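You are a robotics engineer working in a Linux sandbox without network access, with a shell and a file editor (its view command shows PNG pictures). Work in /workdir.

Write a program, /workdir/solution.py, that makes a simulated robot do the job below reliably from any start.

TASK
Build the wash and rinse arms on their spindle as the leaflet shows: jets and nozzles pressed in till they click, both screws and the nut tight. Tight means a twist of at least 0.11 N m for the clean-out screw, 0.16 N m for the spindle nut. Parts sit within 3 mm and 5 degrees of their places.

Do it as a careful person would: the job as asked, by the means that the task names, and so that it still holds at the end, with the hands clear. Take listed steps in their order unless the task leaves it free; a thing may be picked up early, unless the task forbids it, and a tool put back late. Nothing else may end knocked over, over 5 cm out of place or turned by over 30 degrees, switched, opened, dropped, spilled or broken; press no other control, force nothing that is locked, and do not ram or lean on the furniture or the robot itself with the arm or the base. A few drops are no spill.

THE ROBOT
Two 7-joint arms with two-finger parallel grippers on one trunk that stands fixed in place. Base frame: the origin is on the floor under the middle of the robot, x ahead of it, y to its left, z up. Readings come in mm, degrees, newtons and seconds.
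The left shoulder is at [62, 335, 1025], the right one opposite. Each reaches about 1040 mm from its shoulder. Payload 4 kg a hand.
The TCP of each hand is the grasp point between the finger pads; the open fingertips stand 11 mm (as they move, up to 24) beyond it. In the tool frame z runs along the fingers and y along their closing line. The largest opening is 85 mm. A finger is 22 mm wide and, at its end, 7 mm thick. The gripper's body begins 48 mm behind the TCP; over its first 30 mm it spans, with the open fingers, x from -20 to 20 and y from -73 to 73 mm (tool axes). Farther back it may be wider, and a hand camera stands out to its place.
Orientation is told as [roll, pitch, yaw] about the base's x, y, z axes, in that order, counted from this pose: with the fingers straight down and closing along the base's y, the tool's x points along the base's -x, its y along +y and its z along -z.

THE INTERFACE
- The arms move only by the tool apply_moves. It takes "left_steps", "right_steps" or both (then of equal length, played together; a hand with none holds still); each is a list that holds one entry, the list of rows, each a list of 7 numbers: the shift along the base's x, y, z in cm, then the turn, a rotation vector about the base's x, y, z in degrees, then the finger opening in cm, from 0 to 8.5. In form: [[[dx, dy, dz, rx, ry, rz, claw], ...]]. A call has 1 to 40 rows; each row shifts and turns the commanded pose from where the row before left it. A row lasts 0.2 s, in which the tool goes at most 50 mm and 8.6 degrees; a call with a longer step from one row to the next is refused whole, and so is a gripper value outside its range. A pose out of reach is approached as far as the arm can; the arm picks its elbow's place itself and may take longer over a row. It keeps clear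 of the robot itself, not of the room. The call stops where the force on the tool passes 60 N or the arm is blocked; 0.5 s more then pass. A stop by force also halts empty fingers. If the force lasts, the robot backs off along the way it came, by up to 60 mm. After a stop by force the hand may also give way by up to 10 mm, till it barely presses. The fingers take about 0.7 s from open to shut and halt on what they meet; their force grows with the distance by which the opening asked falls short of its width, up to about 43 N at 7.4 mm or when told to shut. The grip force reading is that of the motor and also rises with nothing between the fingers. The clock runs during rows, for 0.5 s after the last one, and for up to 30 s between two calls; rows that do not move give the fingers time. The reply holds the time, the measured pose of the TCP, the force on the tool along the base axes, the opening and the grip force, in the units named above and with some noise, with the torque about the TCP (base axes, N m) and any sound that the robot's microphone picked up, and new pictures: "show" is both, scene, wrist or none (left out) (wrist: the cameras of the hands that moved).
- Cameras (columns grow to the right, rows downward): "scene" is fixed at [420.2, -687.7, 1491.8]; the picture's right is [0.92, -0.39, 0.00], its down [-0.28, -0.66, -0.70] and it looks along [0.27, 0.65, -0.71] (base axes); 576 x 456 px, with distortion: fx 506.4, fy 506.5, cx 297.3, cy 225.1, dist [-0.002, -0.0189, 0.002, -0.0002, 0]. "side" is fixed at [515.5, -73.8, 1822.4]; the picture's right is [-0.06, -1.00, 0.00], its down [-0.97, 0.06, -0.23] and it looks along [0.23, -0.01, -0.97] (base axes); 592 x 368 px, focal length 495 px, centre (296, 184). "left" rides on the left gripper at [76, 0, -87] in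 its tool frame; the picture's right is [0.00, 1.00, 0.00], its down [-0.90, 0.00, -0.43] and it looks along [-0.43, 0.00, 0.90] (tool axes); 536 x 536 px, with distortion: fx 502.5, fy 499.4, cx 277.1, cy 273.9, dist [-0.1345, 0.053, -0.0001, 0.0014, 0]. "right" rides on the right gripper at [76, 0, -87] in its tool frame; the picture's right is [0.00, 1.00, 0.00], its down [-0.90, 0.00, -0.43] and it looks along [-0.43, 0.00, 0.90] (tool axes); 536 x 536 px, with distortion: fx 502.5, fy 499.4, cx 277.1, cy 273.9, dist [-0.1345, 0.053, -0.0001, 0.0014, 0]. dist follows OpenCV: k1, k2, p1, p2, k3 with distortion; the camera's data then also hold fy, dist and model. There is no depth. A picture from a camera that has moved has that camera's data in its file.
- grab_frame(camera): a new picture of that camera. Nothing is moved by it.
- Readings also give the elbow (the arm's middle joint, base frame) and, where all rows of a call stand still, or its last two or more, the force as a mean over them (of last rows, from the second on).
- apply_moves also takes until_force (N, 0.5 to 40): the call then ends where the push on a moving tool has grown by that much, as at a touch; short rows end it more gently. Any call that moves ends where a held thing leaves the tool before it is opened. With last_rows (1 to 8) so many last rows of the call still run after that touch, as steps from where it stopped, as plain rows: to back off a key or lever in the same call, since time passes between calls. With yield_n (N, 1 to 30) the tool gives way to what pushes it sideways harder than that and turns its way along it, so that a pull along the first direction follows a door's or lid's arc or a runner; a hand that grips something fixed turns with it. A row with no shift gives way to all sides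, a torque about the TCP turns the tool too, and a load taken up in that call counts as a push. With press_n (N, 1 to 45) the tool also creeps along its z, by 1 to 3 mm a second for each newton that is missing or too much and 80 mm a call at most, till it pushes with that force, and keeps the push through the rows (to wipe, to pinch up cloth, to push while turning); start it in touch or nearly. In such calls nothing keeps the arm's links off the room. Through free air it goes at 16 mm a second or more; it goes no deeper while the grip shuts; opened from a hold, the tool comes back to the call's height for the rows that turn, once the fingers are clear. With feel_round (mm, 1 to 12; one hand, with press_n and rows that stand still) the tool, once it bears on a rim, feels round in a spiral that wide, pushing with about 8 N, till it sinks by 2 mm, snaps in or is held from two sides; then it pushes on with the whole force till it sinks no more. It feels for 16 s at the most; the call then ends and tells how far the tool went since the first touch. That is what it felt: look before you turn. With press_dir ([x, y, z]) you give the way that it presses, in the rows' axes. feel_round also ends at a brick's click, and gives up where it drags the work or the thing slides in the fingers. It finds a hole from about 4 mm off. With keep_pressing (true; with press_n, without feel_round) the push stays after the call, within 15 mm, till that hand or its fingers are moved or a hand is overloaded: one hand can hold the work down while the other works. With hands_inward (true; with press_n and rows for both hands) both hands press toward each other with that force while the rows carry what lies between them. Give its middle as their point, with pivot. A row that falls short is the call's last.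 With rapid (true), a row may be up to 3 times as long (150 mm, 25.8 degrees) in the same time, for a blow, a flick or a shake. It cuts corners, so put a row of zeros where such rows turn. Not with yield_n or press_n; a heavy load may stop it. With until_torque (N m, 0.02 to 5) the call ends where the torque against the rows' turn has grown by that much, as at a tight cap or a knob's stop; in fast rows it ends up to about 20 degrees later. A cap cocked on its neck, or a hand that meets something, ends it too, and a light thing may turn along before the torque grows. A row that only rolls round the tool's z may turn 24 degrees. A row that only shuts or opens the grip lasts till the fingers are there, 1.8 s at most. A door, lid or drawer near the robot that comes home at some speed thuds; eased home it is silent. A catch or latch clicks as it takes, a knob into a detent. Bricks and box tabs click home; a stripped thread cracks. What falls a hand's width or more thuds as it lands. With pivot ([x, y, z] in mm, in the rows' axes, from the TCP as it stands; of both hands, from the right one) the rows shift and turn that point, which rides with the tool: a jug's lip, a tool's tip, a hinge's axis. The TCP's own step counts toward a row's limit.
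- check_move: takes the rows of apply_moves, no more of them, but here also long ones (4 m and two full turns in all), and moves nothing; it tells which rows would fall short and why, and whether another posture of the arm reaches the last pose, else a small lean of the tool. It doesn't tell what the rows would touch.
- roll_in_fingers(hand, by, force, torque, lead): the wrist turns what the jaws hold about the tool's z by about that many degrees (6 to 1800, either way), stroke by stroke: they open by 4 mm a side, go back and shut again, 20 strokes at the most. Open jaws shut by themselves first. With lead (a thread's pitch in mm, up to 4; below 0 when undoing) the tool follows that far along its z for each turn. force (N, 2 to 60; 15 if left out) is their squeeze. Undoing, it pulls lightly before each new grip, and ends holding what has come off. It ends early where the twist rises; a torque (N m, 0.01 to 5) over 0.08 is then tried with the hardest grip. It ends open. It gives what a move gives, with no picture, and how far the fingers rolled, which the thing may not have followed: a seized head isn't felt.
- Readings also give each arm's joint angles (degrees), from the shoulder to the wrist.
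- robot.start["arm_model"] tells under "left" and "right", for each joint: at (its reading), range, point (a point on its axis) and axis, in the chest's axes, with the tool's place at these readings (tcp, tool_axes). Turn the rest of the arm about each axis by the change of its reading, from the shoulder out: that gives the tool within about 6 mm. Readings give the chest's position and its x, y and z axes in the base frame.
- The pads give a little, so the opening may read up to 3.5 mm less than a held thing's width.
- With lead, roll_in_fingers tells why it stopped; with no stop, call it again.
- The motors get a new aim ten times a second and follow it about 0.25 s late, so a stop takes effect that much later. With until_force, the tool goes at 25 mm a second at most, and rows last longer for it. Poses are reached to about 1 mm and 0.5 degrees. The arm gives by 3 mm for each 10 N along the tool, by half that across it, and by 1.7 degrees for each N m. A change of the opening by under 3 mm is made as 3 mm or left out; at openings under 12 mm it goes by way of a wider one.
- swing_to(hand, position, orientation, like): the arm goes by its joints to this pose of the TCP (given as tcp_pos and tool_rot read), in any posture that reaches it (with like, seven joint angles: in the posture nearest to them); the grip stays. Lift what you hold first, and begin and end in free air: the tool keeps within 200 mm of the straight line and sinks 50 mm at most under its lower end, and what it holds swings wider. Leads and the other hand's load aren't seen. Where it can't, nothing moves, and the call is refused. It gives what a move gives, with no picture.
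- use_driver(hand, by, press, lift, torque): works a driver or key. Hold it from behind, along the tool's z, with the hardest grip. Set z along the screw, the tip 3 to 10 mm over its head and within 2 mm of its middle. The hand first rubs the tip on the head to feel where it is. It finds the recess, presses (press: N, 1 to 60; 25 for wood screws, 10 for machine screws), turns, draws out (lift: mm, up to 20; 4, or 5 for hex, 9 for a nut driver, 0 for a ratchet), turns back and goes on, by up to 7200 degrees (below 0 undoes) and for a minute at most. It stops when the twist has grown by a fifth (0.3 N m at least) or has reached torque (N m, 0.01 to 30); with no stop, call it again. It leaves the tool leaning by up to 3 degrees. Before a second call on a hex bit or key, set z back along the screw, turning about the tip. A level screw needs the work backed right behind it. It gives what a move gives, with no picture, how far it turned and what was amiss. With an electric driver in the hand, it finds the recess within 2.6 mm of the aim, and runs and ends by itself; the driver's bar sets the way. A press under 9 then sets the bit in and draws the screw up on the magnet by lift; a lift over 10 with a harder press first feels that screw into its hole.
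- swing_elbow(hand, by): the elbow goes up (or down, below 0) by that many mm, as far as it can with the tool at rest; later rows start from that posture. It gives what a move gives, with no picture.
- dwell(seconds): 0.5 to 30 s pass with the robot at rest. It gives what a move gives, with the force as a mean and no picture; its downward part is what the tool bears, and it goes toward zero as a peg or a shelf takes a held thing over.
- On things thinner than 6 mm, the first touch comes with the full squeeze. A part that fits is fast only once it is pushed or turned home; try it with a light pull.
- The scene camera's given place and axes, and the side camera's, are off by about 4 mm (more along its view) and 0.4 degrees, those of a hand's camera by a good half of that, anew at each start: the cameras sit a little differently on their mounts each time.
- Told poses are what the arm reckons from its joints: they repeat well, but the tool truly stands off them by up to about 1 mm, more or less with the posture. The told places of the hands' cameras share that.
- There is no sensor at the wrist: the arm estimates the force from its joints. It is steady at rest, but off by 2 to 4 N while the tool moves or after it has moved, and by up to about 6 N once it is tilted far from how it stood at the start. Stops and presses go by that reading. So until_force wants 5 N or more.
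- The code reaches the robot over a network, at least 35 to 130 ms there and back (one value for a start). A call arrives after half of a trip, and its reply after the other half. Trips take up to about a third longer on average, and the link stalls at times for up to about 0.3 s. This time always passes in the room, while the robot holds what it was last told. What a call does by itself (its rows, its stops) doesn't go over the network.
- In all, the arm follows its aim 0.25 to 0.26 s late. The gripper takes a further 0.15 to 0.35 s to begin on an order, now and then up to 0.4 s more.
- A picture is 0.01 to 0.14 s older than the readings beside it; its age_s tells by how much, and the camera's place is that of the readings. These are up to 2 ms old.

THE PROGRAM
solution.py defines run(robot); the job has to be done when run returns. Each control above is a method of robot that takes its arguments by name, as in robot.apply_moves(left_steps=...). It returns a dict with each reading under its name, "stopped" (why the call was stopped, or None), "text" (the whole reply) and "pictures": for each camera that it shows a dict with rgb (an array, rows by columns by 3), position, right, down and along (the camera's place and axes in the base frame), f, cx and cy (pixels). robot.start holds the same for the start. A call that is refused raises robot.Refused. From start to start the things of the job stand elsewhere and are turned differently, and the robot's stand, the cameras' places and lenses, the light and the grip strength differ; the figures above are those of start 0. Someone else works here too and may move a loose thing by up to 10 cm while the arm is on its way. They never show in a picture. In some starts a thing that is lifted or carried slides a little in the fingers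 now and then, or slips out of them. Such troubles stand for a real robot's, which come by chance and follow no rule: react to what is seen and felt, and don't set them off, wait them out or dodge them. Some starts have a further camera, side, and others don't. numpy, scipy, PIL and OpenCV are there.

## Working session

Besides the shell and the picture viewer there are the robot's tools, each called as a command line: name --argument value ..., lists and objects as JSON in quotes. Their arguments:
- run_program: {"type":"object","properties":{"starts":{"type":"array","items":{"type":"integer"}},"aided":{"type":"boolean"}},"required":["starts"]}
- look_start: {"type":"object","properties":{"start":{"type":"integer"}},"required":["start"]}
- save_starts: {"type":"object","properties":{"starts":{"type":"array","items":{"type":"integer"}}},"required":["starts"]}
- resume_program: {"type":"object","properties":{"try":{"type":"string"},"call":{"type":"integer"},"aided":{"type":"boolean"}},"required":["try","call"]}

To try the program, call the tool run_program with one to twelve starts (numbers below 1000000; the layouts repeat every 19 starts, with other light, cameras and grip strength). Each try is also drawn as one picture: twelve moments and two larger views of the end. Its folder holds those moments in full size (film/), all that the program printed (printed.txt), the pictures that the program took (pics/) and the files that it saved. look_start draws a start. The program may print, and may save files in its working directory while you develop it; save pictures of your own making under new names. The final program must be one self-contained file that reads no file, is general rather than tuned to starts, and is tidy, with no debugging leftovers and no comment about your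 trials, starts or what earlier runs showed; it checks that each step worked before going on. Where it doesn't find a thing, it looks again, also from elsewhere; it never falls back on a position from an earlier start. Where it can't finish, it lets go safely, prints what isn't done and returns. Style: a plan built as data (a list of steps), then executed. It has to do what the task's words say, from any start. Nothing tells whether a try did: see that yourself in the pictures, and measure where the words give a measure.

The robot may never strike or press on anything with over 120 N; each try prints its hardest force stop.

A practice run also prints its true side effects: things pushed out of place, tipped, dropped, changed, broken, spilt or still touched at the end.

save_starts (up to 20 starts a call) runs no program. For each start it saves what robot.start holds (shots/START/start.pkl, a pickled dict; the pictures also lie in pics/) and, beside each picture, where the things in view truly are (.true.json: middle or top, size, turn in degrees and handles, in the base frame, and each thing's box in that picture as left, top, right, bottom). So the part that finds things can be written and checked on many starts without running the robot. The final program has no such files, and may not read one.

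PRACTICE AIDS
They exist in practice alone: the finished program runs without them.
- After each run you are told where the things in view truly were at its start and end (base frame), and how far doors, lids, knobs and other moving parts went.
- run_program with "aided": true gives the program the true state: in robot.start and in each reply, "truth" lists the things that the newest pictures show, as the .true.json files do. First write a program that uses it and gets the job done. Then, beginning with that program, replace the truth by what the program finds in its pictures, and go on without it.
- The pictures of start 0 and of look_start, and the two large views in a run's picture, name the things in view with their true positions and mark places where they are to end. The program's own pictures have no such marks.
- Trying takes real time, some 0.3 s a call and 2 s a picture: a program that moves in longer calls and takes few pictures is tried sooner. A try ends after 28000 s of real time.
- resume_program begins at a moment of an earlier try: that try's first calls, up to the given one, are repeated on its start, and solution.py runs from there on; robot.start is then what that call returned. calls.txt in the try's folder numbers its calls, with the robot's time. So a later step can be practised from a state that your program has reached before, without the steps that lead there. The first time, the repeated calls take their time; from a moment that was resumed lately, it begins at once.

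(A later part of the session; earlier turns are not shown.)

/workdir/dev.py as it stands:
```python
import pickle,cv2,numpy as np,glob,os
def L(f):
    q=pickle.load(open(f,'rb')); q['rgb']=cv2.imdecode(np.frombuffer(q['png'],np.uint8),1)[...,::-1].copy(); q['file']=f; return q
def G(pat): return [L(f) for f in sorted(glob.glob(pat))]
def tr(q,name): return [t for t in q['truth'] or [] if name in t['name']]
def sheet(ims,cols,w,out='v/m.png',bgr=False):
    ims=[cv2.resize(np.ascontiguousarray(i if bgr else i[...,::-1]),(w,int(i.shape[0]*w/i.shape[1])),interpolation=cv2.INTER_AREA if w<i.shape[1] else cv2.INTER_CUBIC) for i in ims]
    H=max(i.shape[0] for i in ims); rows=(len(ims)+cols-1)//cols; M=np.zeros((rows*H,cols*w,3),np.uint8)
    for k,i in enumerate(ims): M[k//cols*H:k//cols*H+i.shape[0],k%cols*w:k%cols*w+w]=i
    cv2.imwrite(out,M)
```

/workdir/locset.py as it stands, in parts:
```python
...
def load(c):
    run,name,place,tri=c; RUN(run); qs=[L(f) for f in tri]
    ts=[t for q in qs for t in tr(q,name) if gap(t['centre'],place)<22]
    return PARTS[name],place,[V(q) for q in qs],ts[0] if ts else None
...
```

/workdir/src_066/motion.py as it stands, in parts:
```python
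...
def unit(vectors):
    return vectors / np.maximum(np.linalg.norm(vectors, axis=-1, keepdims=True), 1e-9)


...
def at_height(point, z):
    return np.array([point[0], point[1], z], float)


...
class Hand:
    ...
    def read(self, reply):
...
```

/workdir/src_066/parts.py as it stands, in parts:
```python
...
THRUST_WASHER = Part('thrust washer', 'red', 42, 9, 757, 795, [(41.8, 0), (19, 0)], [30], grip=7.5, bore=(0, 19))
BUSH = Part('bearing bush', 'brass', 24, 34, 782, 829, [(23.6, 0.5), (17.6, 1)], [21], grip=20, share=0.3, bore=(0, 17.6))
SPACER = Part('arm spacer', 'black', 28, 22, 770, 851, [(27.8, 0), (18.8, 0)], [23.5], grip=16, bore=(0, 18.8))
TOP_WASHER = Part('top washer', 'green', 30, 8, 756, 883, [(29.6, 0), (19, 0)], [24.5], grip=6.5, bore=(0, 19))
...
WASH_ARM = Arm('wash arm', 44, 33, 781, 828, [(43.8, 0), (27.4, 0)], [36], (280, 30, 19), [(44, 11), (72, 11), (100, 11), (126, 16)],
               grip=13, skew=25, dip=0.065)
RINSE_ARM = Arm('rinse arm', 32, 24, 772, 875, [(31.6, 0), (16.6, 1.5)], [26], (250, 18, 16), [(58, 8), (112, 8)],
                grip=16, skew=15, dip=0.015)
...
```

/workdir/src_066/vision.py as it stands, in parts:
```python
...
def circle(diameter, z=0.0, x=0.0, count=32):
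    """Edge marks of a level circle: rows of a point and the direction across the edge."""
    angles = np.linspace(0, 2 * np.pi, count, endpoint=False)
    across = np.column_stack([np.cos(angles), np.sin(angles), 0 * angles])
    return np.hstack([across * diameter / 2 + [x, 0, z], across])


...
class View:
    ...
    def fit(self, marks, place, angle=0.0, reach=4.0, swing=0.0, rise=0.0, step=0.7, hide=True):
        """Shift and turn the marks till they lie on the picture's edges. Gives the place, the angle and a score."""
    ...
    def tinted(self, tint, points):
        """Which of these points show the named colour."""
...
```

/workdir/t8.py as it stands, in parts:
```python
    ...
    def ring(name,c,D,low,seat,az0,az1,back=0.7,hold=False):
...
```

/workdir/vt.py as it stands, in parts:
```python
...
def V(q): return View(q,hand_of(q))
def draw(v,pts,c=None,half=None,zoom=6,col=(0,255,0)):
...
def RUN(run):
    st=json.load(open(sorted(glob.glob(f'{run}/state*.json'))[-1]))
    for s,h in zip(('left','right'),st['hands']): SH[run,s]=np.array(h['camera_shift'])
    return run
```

```bash
cd /workdir && awk 'length>135 {print NR": "length}' solution.py | tr '\n' ' '; echo; sed -n '/def unknown/,/def foreground/p' solution.py; sed -n '/^    def take/,/# ---- rings and arms/p' solution.py
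```

```text
112: 137 241: 152 437: 142 468: 139 478: 141 636: 137 693: 140 936: 137 963: 136 991: 136 1004: 141 1023: 150 1032: 138 1204: 137 1248: 140 1317: 143 
    def unknown(self, places, known):
        """Which of these level places are in sight and not in line with known things, given as (point, radius)."""
        seen, drop = self.in_sight(places), places[..., 2].max() - self.eye[2]
        for point, radius in known:
            seen &= np.linalg.norm(places - self.eye - (point - self.eye) * drop / (point[2] - self.eye[2]), axis=-1) > radius
        return seen

    def ground(self, z, step, angle=0.0):
        """A square of places at height z round the picture's middle, its rows along that angle."""
        offsets = np.arange(-260, 261, step)
        return (self.on_level([self.lens[:2, 2]], z)[0] + grid(offsets, offsets) @ spin(angle).T).reshape(len(offsets), -1, 3)

    def blobs(self, part, known):
        """Places low over the table where something of a round part's colour and size shows, each with an angle of 0."""
        places, size = self.ground(TABLE + 6 + part.diameter / 2, 1.5), part.diameter / 1.5
        shown = self.tinted(part.tint, places) * self.unknown(places, known) * 1.0
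        if part.tint == 'pale':     # like the table
            shown *= self.sample(self.foreground(1, 1), places)
        shown = cv2.morphologyEx(shown, cv2.MORPH_CLOSE, cv2.getStructuringElement(cv2.MORPH_ELLIPSE, (7, 7)))   # over glints
        strength = cv2.GaussianBlur(shown, (0, 0), 0.3 * size) - cv2.GaussianBlur(shown, (0, 0), size)
        peaks = (strength == cv2.dilate(strength, np.ones((int(1.5 * size),) * 2))) & (strength > part.blob)
        return [(place, 0.0) for place in places[peaks] if self.fit(circle(part.diameter), place, reach=part.diameter / 5, step=1.0)[2] > 0.2]

    def bars(self, arm, known):
        """Places low over the table where two edges run side by side like those of this arm's bar, each with their angle."""
        along = np.abs(np.arange(-arm.box[0] / 2, arm.box[0] / 2 + 1, 2)) > arm.diameter / 2
        found = []
        for angle in np.arange(0, 180, 1.5):
            places = self.ground(MAT + arm.height / 2 + 5, 2.0, angle)
            edges = self.edges(np.array([[0, 0, 0, *heading(angle + 90)]]), places.reshape(-1, 3), 1.5).reshape(places.shape[:2])
            edges = cv2.filter2D((edges - 0.25) * self.unknown(places, known), -1, along[None] / along.sum())
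            edges = cv2.dilate(edges, np.ones((3, 1)))
            for half in np.round(arm.box[1:] / 4).astype(int):
                pairs = np.minimum(np.roll(edges, half, axis=0), np.roll(edges, -half, axis=0))
                peaks = (pairs == cv2.dilate(pairs, np.ones((15, 61)))) & (pairs > 0.03)
                found += [(score, place, angle) for score, place in zip(pairs[peaks], places[peaks])]
        leaders = []
        for _, place, angle in sorted(found, key=lambda item: -item[0]):
            if all(abs((place - other) @ heading(turn + 90)) > 18 or abs(wrap(angle - turn, 180)) > 6 and gap(place, other) > 60
                   for other, turn in leaders):
                leaders.append((place, angle))
        return leaders[:2]

    def foreground(self, darkest, lightest):
    def take(self, hand, part):
        """Pick a part off its mat, unless the hand has it already."""
        if hand.part is part:
            return
        place, angle = self.find(hand, part)
        rot = lean(0, part.tilt)
        if isinstance(part, Arm):
            rot = hub_grips(hand, part, place - UP * part.middle, spin(angle), (part.skew,), (part.tilt,))[0][3]
        hand.origin = place, rot
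        hand.travel(at_height(place, 797) - toe(rot, part.diameter), rot, opening=part.diameter + 10)
        view = hand.look()
        place, angle, score = view.fit(part.marks, place, angle, reach=5, swing=2 * isinstance(part, Arm), step=0.5)
        if score < part.clear * 0.8 or view.tinted(part.tint, place + part.face).mean() < part.share / 2:
            raise Lost(hand, part, 'is not where it was seen')
        if place[2] == part.top:
            hand.seats.append([*place[:2], MAT + 8, min(part.diameter / 2, 11)])
        self.grasp(hand, part, place, part.grip_place(place, rot), rot, part.grip + 4)
        self.check_hold(hand)

    def grasp(self, hand, part, point, pos, rot, height):
        """Come down to this pose, gently from that height on, shut the fingers on the part at the point and lift it."""
        hand.go((pos + way_out(rot) * height, rot, 15))
        if not hand.move((pos, rot, 4), until_force=9) and hand.pos[2] > pos[2] + 2:
            hand.go((hand.pos + UP * 40, None, 20))
            raise Lost(hand, part, 'does not go between the fingers')
        hand.part, hand.hold, hand.origin = part, (point - hand.pos) @ hand.rot * [1, 0, 1], (point, rot)
        hand.go(opening=0)
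        hand.go((pos + UP * 14, rot, 4), (pos + UP * 45, rot, 16))
        self.check_width(hand)

    def check_width(self, hand):
        if abs(hand.width + 0.6 - hand.part.diameter) > 2.5:
            part = hand.part
            self.put_back(hand)
            raise Lost(hand, part, 'does not sit in the fingers')

    def check_hold(self, hand, view=None):
        """See that the part is still in the fingers, and how it sits there."""
        part = hand.part
        self.check_width(hand)
        view = view or hand.look()
        top, _, score = view.fit(part.rims, hand.held_top(), reach=3, step=0.4)
        slid, _, slid_score = view.fit(part.rims, hand.held_top(), reach=4.8, rise=6, step=0.6)
        if slid_score > score + 0.08:
            top, score = slid, slid_score
        if score >= part.clear * 0.7:
            hand.hold = (top - hand.pos) @ hand.rot

    def let_go(self, hand, rise, wider=10):
        hand.part = None
        hand.go(opening=hand.width + wider)
        hand.go((hand.aim + UP * 12, None, 6), (hand.aim + UP * rise, None, 25))

    def put_back(self, hand):
        """Set what the hand holds down where it was taken."""
        if hand.part and hand.width > 5:
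            place, rot = hand.origin
            hand.travel(hand.carrying(place + UP * 40, rot), rot)
            self.lower(hand, place[2], 4)
        self.let_go(hand, 40)

    # ---- a part that got away

    def recover(self, hand, part):
        """Find a part that got away, and handle it till it is upright: on the table, or an arm in the hand."""
        if hand.part:
            self.put_back(hand)
        for _ in range(4):
            hand.rise()
            hand.swing(self.rest[hand], lean(0, 35))
            self.park(self.other(hand))
            if self.right_arm(hand, part) if isinstance(part, Arm) else self.right_round_part(hand, part):
                hand.astray, self.tried = None, []
                return
        raise Trouble(f'the {part.name} does not stand up')

    def built(self):
        """The spindle and the arms on it, as posts."""
        return [[*self.spindle[:2], NUT.seated + 3, 30]] + [[*(self.spindle + heading(angle) * radius)[:2], arm.seated + 15, 22]
                                                        for arm, angle in self.angles.items() for radius in range(-126, 127, 21)]

    def hunt(self, hand, part):
        """Look for a part, farther and farther from where it last was. Yields each likely place, an angle and three pictures of it."""
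        last, seen = at_height(hand.origin[0], MAT), []
        known = [(place - UP * part.height / 3, part.diameter / 2 + 5) for place in hand.others]
        known += [(np.array([x, y, top - 25]), radius + 15) for x, y, top, radius in self.built()] + [(at_height(self.spindle, 790), 45)]
        centres = sorted(grid([640, 800], self.rest[hand][1] + np.array([-230, 0, 230]), [MAT]), key=lambda centre: gap(centre, last))
        for centre in [last, *centres]:
            view = self.overlook(hand, centre, 1130, bearing(centre - hand.shoulder))
            likely = view.bars(part, known) if isinstance(part, Arm) else view.blobs(part, known)
            for place, angle in sorted(likely, key=lambda item: gap(item[0], last)):
                if 525 < place[0] < 940 and all(gap(place, other) > 12 for other in seen):
                    seen.append(place)
                    azimuth = bearing(place - hand.shoulder)
                    yield place, angle, [self.overlook(hand, place + spin(azimuth) @ offset, 1060, azimuth)
                                         for offset in ([17, 105, 0], [-100, 0, 0], [17, -105, 0])]
        if self.angles:     # it may lie under the lowest arm
            self.make_way(self.spindle + heading(self.angles[WASH_ARM]))
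        raise Trouble(f'the {part.name} is not to be found')

    def make_way(self, place):
        """Turn the arms on the spindle away from a place near it."""
        if gap(place, self.spindle) < 190:
            for arm in reversed(self.angles):
                self.turn(arm, bearing(place - self.spindle) + 90, 30, 180)

    def surroundings(self, hand, stray):
        """Look over the hand's mat. Gives what stands there as posts, and bare spots on the table."""
        self.park(hand)
        view = hand.look()
        posts = hand.seats + self.built()
        for part in KITS[hand.side]:
            posts += [[*place, part.diameter / 2] for place, _, _ in view.search(part, part.top, on_mat=True) if gap(place, stray) > 14]
        places = grid(np.arange(570, 800, 10), self.rest[hand][1] + np.arange(-200, 201, 10), [TABLE])
        discs = places[:, None] + np.vstack([circle(size, count=16)[:, :3] for size in (20, 50, 80)])
        bare = (view.in_sight(discs) & view.tinted('pale', discs)).mean(axis=1)
        spots = []
        for index in np.argsort(np.linalg.norm(places - self.rest[hand], axis=1) / 2000 - bare):
            if not spots or bare[index] > 0.9 and all(gap(places[index], spot) > 60 for spot in spots):
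                spots.append(places[index])
        return posts, spots

    def seize(self, hand, ways):
        """Lift a part in the first of these ways that is in reach and has not failed before, and give that way.

        A way begins with the shape between the fingers, a point of it, the TCP's place and the tool's axes.
        """
        for way in ways:
            shape, point, pos, rot = way[:4]
            mark = pos - rot[:, 2] * 100
            if all(gap(mark, other) > 12 for other in self.tried) and hand.get_over(pos, rot):
                self.tried.append(mark)
                hand.go((pos + way_out(rot) * 60, rot, 35), opening=shape.diameter + 8)
                self.grasp(hand, shape, point, pos, rot, 30)
                hand.rise()
                return way
        self.tried = []
        raise Trouble(f'the {hand.astray.name} lies where the fingers cannot take it')

    def set_down(self, hand, spots, depth, rots, posts, load=np.zeros((0, 3))):
        """Bring the held point down to this height over a spot, with the first tool axes that keep hand and load clear of the posts."""
        points = np.vstack([hand_points(hand.part.diameter), hand.hold + load])
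        for rot, spot in itertools.product(rots, spots):
            pos = hand.carrying(spot + UP * depth, rot)
            if clearance(pos + points @ rot.T, posts) > 8 and hand.get_over(pos, rot):
                hand.origin, self.tried = (spot + UP * depth, rot), []
                hand.go((pos + UP * 12, rot, 30))
                self.check_width(hand)
                self.lower(hand, spot[2] + depth - 4, 1.5, limit=5)
                return
        raise Trouble(f'the hand finds no way to set the {hand.part.name} down')

    def right_round_part(self, hand, part):
        """True if a round part stands upright. If not, take it and set it on the bare table, upright if one turn of the hand can do that."""
        for place, _, views in self.hunt(hand, part):
            middle, axis, shows = locate(views, part, place)
            if shows > 0.14:
                break
        around = at_height(middle, MAT) + grid(*[np.arange(-32, 33, 4)] * 2)
        mat = around[views[1].tinted('purple', around)]
        on_mat = np.linalg.norm(mat - middle, axis=1).min(initial=99) < 20 and gap(mat.mean(axis=0), middle) < 13
        floor = MAT if on_mat or middle[2] - part.depth(axis) > MAT - 2 else TABLE
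        middle, axis = at_rest(part, middle, axis, floor)
        hand.origin = middle, hand.rot
        self.make_way(middle)
        if axis[2] < -0.988:
            hand.ready = middle - axis * part.middle
            return True
        posts, spots = self.surroundings(hand, middle)
        posts = np.array(posts + [[*point, 3] for point in mat if floor == TABLE])
        ways = regrips(hand, part, middle, axis, floor, posts)
        if abs(axis[2]) < 0.1:      # a lying part can be taken end to end as well, like a disc on its edge
            ways += regrips(hand, part.stand_in(part.height, 4), middle + axis * (part.height / 2 - part.middle), np.cross(UP, axis), floor, posts, 4)
        ways.sort(key=lambda way: way[-1])
        shape, *_, tilt, goal, _ = self.seize(hand, ways[:60])
        turns = (0, 30, -30, 60, -60, 90, -90) + (120, -120, 150, -150, 180) * (goal == 0)
        self.set_down(hand, spots, shape.depth(lean(0, goal)[:, 2]), [lean(turn + 180 * (goal < 0), tilt) for turn in turns], posts)
        self.let_go(hand, 30)
        return False

    def right_arm(self, hand, arm):
        """Take an arm by its hub. True if it is upright; if not, set it on the bare table, rolled so far that it tips toward its foot."""
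        for place, angle, views in self.hunt(hand, arm):
            _, middle, (roll, pitch, yaw), shows = locate_arm(views, arm, place, angle)
            if shows > 0.14 and middle[2] - arm.depth(attitude(roll, pitch, yaw)[:, 2]) > TABLE - 5:
                break
        hand.origin, side = (middle, hand.rot), 90 * round(wrap(roll) / 90)
        flat = attitude(roll - side, pitch, yaw)
        self.make_way(middle)
        if side == 0:
            self.seize(hand, hub_grips(hand, arm, middle, flat, (arm.skew, 0), (arm.tilt,)))
            return True
        posts, spots = self.surroundings(hand, middle)
        shape = arm.stand_in(arm.height, arm.diameter) if abs(side) == 90 else arm.stand_in(arm.diameter, arm.height)
        _, top, _, rot = self.seize(hand, hub_grips(hand, shape, middle, flat, (0,), (15, 25)))
        hand.hold, grip = hand.hold + (middle - top) @ rot, flat.T @ rot
        rolls = [-60 * np.sign(side)] if abs(side) == 90 else [-60, 60]
        rots = sorted((attitude(roll, 0, turn) @ grip for roll in rolls for turn in range(0, 360, 15)), key=lambda rot: -rot[0, 2])
        bar = grid(np.linspace(-1, 1, 21), [-1, 1], [-1, 1]) * arm.box / 2 @ attitude(side, 0, 0).T @ grip
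        self.set_down(hand, spots, arm.depth(attitude(side + rolls[0], 0, 0)[:, 2]), rots, np.array(posts), bar)
        hand.part = None
        hand.go(opening=hand.width + 6)
        hand.go((hand.aim + heading(bearing(way_out(hand.rot))) * 30 + UP * 4, None, 5))      # the upper finger tips it
        return False

    # ---- rings and arms
```

```bash
cd /workdir && python - <<'EOF'
import glob,re
seen=set()
for f in sorted(glob.glob('runs/*/log.txt')):
    ls=open(f).read().splitlines(); t0=None
    for i,l in enumerate(ls):
        m=re.match(r' (\d+) ([lr]) (\S+) .*?\[([^\]]*)\] \[[^\]]*\] F.* w([\d.]+) t([\d.]+)',l)
        if m and 'left the tool' in l:
            nxt=ls[i+1][8:40] if i+1<len(ls) else ''
            prev=[re.match(r' (\d+) ([lr]) (\S+) .*?\[([^\]]*)\] \[[^\]]*\] F.* w([\d.]+) t([\d.]+)',x) for x in ls[max(0,i-40):i]]
            prev=[p for p in prev if p and p[2]==m[2]]
            # time since the fingers shut
            k=len(prev)-1
            while k>0 and abs(float(prev[k][5])-float(prev[k-1][5]))<4: k-=1
            key=(f.split('start')[1],m[4])
            if key in seen: continue
            seen.add(key)
            print(f[5:-8],m[2],'rows',m[3],'at',m[4],'calls since grip',len(prev)-k,'dt',round(float(m[6])-float(prev[k][6]),1),nxt)
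EOF
```

```text
024_start100 l rows 6 at 817.0, 215.7, 831.4 calls since grip 1 dt 1.5 the left hand did not get throug
024_start100 l rows 14 at 738.7, 161.9, 990.2 calls since grip 2 dt 3.8 the left hand did not get throug
024_start104 l rows 6 at 607.9, 280.4, 832.4 calls since grip 1 dt 1.6 the left hand did not get throug
024_start106 r rows 12 at 787.4, -315.5, 952.5 calls since grip 2 dt 3.2 the right hand did not get throu
024_start106 r rows 1 at 681.1, -375.7, 792.7 calls since grip 3 dt 4.7 the right hand did not get throu
024_start106 r rows 5 at 674.8, -374.5, 820.2 calls since grip 1 dt 1.7 the right hand did not get throu
024_start107 r rows 6 at 788.9, -314.9, 831.4 calls since grip 1 dt 2.0 the right hand did not get throu
025_start204 r rows 2 at 657.3, -414.7, 879.1 calls since grip 2 dt 2.9 the right hand did not get throu
028_start212 r rows swin at 572.1, -292.2, 968.8 calls since grip 3 dt 10.0 33.9, 20.3, -35.9, 132.8, 10.6, 
029_start216 r rows swin at 563.3, -335.2, 989.7 calls since grip 3 dt 10.3 3.9, 30.6, 74.2, 125.4, 27.0, 5.
030_start300 l rows 15 at 619.4, 256.8, 983.3 calls since grip 2 dt 6.6 the arm spacer has slipped out o
030_start301 l rows 6 at 635.8, 153.8, 821.4 calls since grip 1 dt 1.6 the spindle nut has slipped out 
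030_start305 r rows 3 at 668.6, -134.9, 908.8 calls since grip 2 dt 2.2 the right hand did not get throu
030_start306 l rows 6 at 800.8, 231.4, 824.3 calls since grip 1 dt 1.4 the wash arm has slipped out of 
030_start306 l rows 6 at 800.4, 230.9, 827.2 calls since grip 1 dt 1.7 the wash arm has slipped out of 
030_start306 l rows 6 at 726.7, 235.2, 826.9 calls since grip 1 dt 1.8 the rinse arm has slipped out of
030_start306 r rows 11 at 712.6, -212.5, 990.4 calls since grip 2 dt 4.0 the rinse nozzle has slipped out
042_start306 r rows 6 at 573.3, -349.2, 935.5 calls since grip 2 dt 3.2 the wash jet has slipped out of 
042_start307 r rows 11 at 565.3, -151.1, 898.6 calls since grip 2 dt 5.0 the clean-out screw has slipped 
042_start309 r rows 8 at 702.3, -161.0, 938.0 calls since grip 2 dt 3.8 the rinse nozzle has slipped out
045_start300 l rows 6 at 616.5, 310.3, 834.4 calls since grip 1 dt 2.0 the bearing bush has slipped out
045_start300 l rows 6 at 617.8, 311.0, 834.2 calls since grip 1 dt 2.1 the bearing bush has slipped out
045_start313 r rows 6 at 722.4, -316.1, 827.5 calls since grip 1 dt 1.7 the wash jet has slipped out of 
045_start314 l rows 16 at 684.4, 310.9, 990.8 calls since grip 3 dt 4.2 the bearing bush has slipped out
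046_start327 l rows 6 at 804.9, 281.8, 838.1 calls since grip 1 dt 1.8 the wash arm has slipped out of 
048_start332 l rows 6 at 773.7, 278.5, 827.2 calls since grip 1 dt 1.6 the wash arm has slipped out of 
048_start336 l rows 16 at 613.6, 305.3, 962.5 calls since grip 3 dt 3.9 the bearing bush has slipped out
048_start336 r rows 10 at 727.5, -230.9, 892.0 calls since grip 3 dt 4.5 the wash jet has slipped out of 
048_start337 l rows 6 at 812.4, 239.1, 838.0 calls since grip 1 dt 1.9 the wash arm has slipped out of 
048_start337 r rows 10 at 733.1, -264.8, 891.8 calls since grip 3 dt 4.4 the wash jet has slipped out of 
048_start338 l rows 6 at 616.2, 311.7, 834.2 calls since grip 1 dt 1.9 the bearing bush has slipped out
048_start340 r rows 9 at 625.8, -155.5, 892.4 calls since grip 3 dt 5.1 the wash jet has slipped out of 
048_start342 l rows 17 at 634.7, 324.1, 989.8 calls since grip 3 dt 7.0 the thrust washer has slipped ou
049_start1 r rows 8 at 758.3, -198.5, 937.6 calls since grip 3 dt 4.9 the rinse nozzle has slipped out
049_start1 r rows 6 at 751.1, -315.4, 814.7 calls since grip 3 dt 6.0 the rinse nozzle has slipped out
058_start228 l rows 6 at 713.1, 250.7, 826.9 calls since grip 1 dt 1.9 the rinse arm has slipped out of
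063_start220 l rows 18 at 739.5, -118.5, 964.7 calls since grip 3 dt 8.8 the thrust washer has slipped ou
063_start222 l rows 6 at 654.4, 440.9, 820.1 calls since grip 1 dt 1.9 the rinse arm has slipped out of
066_start229 l rows 6 at 714.7, 166.7, 935.9 calls since grip 2 dt 3.2 the rinse arm has slipped out of
```

```bash
cd /workdir && cat > seat1.py <<'EOF'
from vt import *
num=lambda f:int(os.path.basename(f)[1:].split('_')[0])
order=[THRUST_WASHER,BUSH,WASH_ARM,SPACER,RINSE_ARM,TOP_WASHER]
R={p.name:([],[]) for p in order}
runs=[r for r in sorted(glob.glob('runs/0[456]*')) if len(glob.glob(r+'/p*_placed.pkl'))==6]
print(len(runs))
for run in runs[::2]:
    RUN(run); st=json.load(open(sorted(glob.glob(f'{run}/state*.json'))[-1])); sp=np.array(st['spindle'])
    vs=[V(L(f)) for f in sorted(glob.glob(run+'/p*_placed.pkl'),key=num)]
    before=[V(L(sorted(glob.glob(run+'/p*_stand.pkl'),key=num)[0]))]+vs[:-1]
    for p,v,b in zip(order,vs,before):
        for k,w in enumerate((v,b)):
            seat=at_height(sp,p.seated); pl,_,s=w.fit(p.rims,seat,reach=2)
            R[p.name][k].append((s,w.tinted(p.tint,pl+p.face).mean()))
for n,(a,b) in R.items():
    a,b=np.array(a),np.array(b); f=lambda x:np.quantile(x,[0,.1,.5,.9,1]).round(2).tolist()
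    print(n,'\n  there',f(a[:,0]),f(a[:,1]),'\n  not  ',f(b[:,0]),f(b[:,1]))
EOF
python seat1.py
```

```text
50
thrust washer 
  there [0.47, 0.49, 0.52, 0.56, 0.58] [0.0, 0.0, 0.3, 0.4, 0.4] 
  not   [0.17, 0.18, 0.21, 0.23, 0.25] [0.0, 0.0, 0.0, 0.0, 0.0]
bearing bush 
  there [0.5, 0.51, 0.53, 0.56, 0.58] [0.0, 0.0, 0.1, 0.2, 0.3] 
  not   [0.27, 0.28, 0.3, 0.31, 0.32] [0.0, 0.0, 0.0, 0.0, 0.0]
wash arm 
  there [0.36, 0.38, 0.42, 0.48, 0.51] [1.0, 1.0, 1.0, 1.0, 1.0] 
  not   [0.29, 0.31, 0.33, 0.35, 0.36] [0.4, 0.4, 0.5, 0.5, 0.5]
arm spacer 
  there [0.4, 0.44, 0.47, 0.5, 0.53] [0.2, 0.2, 0.3, 0.4, 0.4] 
  not   [0.37, 0.38, 0.41, 0.43, 0.45] [0.0, 0.0, 0.0, 0.1, 0.1]
rinse arm 
  there [0.27, 0.29, 0.31, 0.34, 0.35] [1.0, 1.0, 1.0, 1.0, 1.0] 
  not   [0.23, 0.23, 0.26, 0.3, 0.32] [0.7, 0.7, 0.8, 0.8, 1.0]
top washer 
  there [0.5, 0.53, 0.57, 0.6, 0.61] [1.0, 1.0, 1.0, 1.0, 1.0] 
  not   [0.33, 0.35, 0.4, 0.43, 0.45] [0.0, 0.0, 0.0, 0.0, 0.0]
```

```bash
cd /workdir && python - <<'EOF'
s=open('seat1.py').read()
s=s.replace("R[p.name][k].append((s,w.tinted(p.tint,pl+p.face).mean()))","""ring=circle(p.diameter-3,-1,count=24); near=ring[ring[:,3:]@unit((w.eye-seat)*[1,1,0])>0,:3]
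            wall=circle(p.diameter,-p.height/2,count=24); wall=wall[wall[:,3:]@unit((w.eye-seat)*[1,1,0])>0.5,:3]
            if isinstance(p,Arm): R[p.name][k].append((w.fit(p.outline,seat,0,reach=3,swing=90,step=1.2)[2],0))
            else: R[p.name][k].append((w.tinted(p.tint,seat+near).mean(),w.tinted(p.tint,seat+wall).mean()))""")
open('seat2.py','w').write(s+"\nsheet([draw(v,at_height(sp,p.seated)+p.rims[:,:3],half=70) for p,v in zip(order,vs)],3,400)\n")
EOF
python seat2.py
```

```text
50
thrust washer 
  there [0.0, 0.0, 0.25, 0.33, 0.58] [0.0, 0.0, 0.0, 0.0, 0.12] 
  not   [0.0, 0.0, 0.0, 0.0, 0.0] [0.0, 0.0, 0.0, 0.0, 0.0]
bearing bush 
  there [0.0, 0.0, 0.17, 0.55, 0.67] [0.0, 0.0, 0.0, 0.2, 0.38] 
  not   [0.0, 0.0, 0.0, 0.0, 0.0] [0.0, 0.0, 0.0, 0.0, 0.0]
wash arm 
  there [0.33, 0.37, 0.43, 0.48, 0.49] [0.0, 0.0, 0.0, 0.0, 0.0] 
  not   [0.07, 0.08, 0.08, 0.1, 0.1] [0.0, 0.0, 0.0, 0.0, 0.0]
arm spacer 
  there [0.17, 0.33, 0.42, 0.58, 0.83] [0.0, 0.05, 0.62, 0.88, 0.88] 
  not   [0.0, 0.0, 0.0, 0.08, 0.17] [0.0, 0.0, 0.25, 0.58, 0.62]
rinse arm 
  there [0.41, 0.43, 0.48, 0.51, 0.53] [0.0, 0.0, 0.0, 0.0, 0.0] 
  not   [0.16, 0.21, 0.24, 0.26, 0.27] [0.0, 0.0, 0.0, 0.0, 0.0]
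top washer 
  there [1.0, 1.0, 1.0, 1.0, 1.0] [0.0, 0.0, 0.25, 0.62, 1.0] 
  not   [0.0, 0.0, 0.0, 0.0, 0.0] [0.0, 0.0, 0.0, 0.0, 0.0]
```

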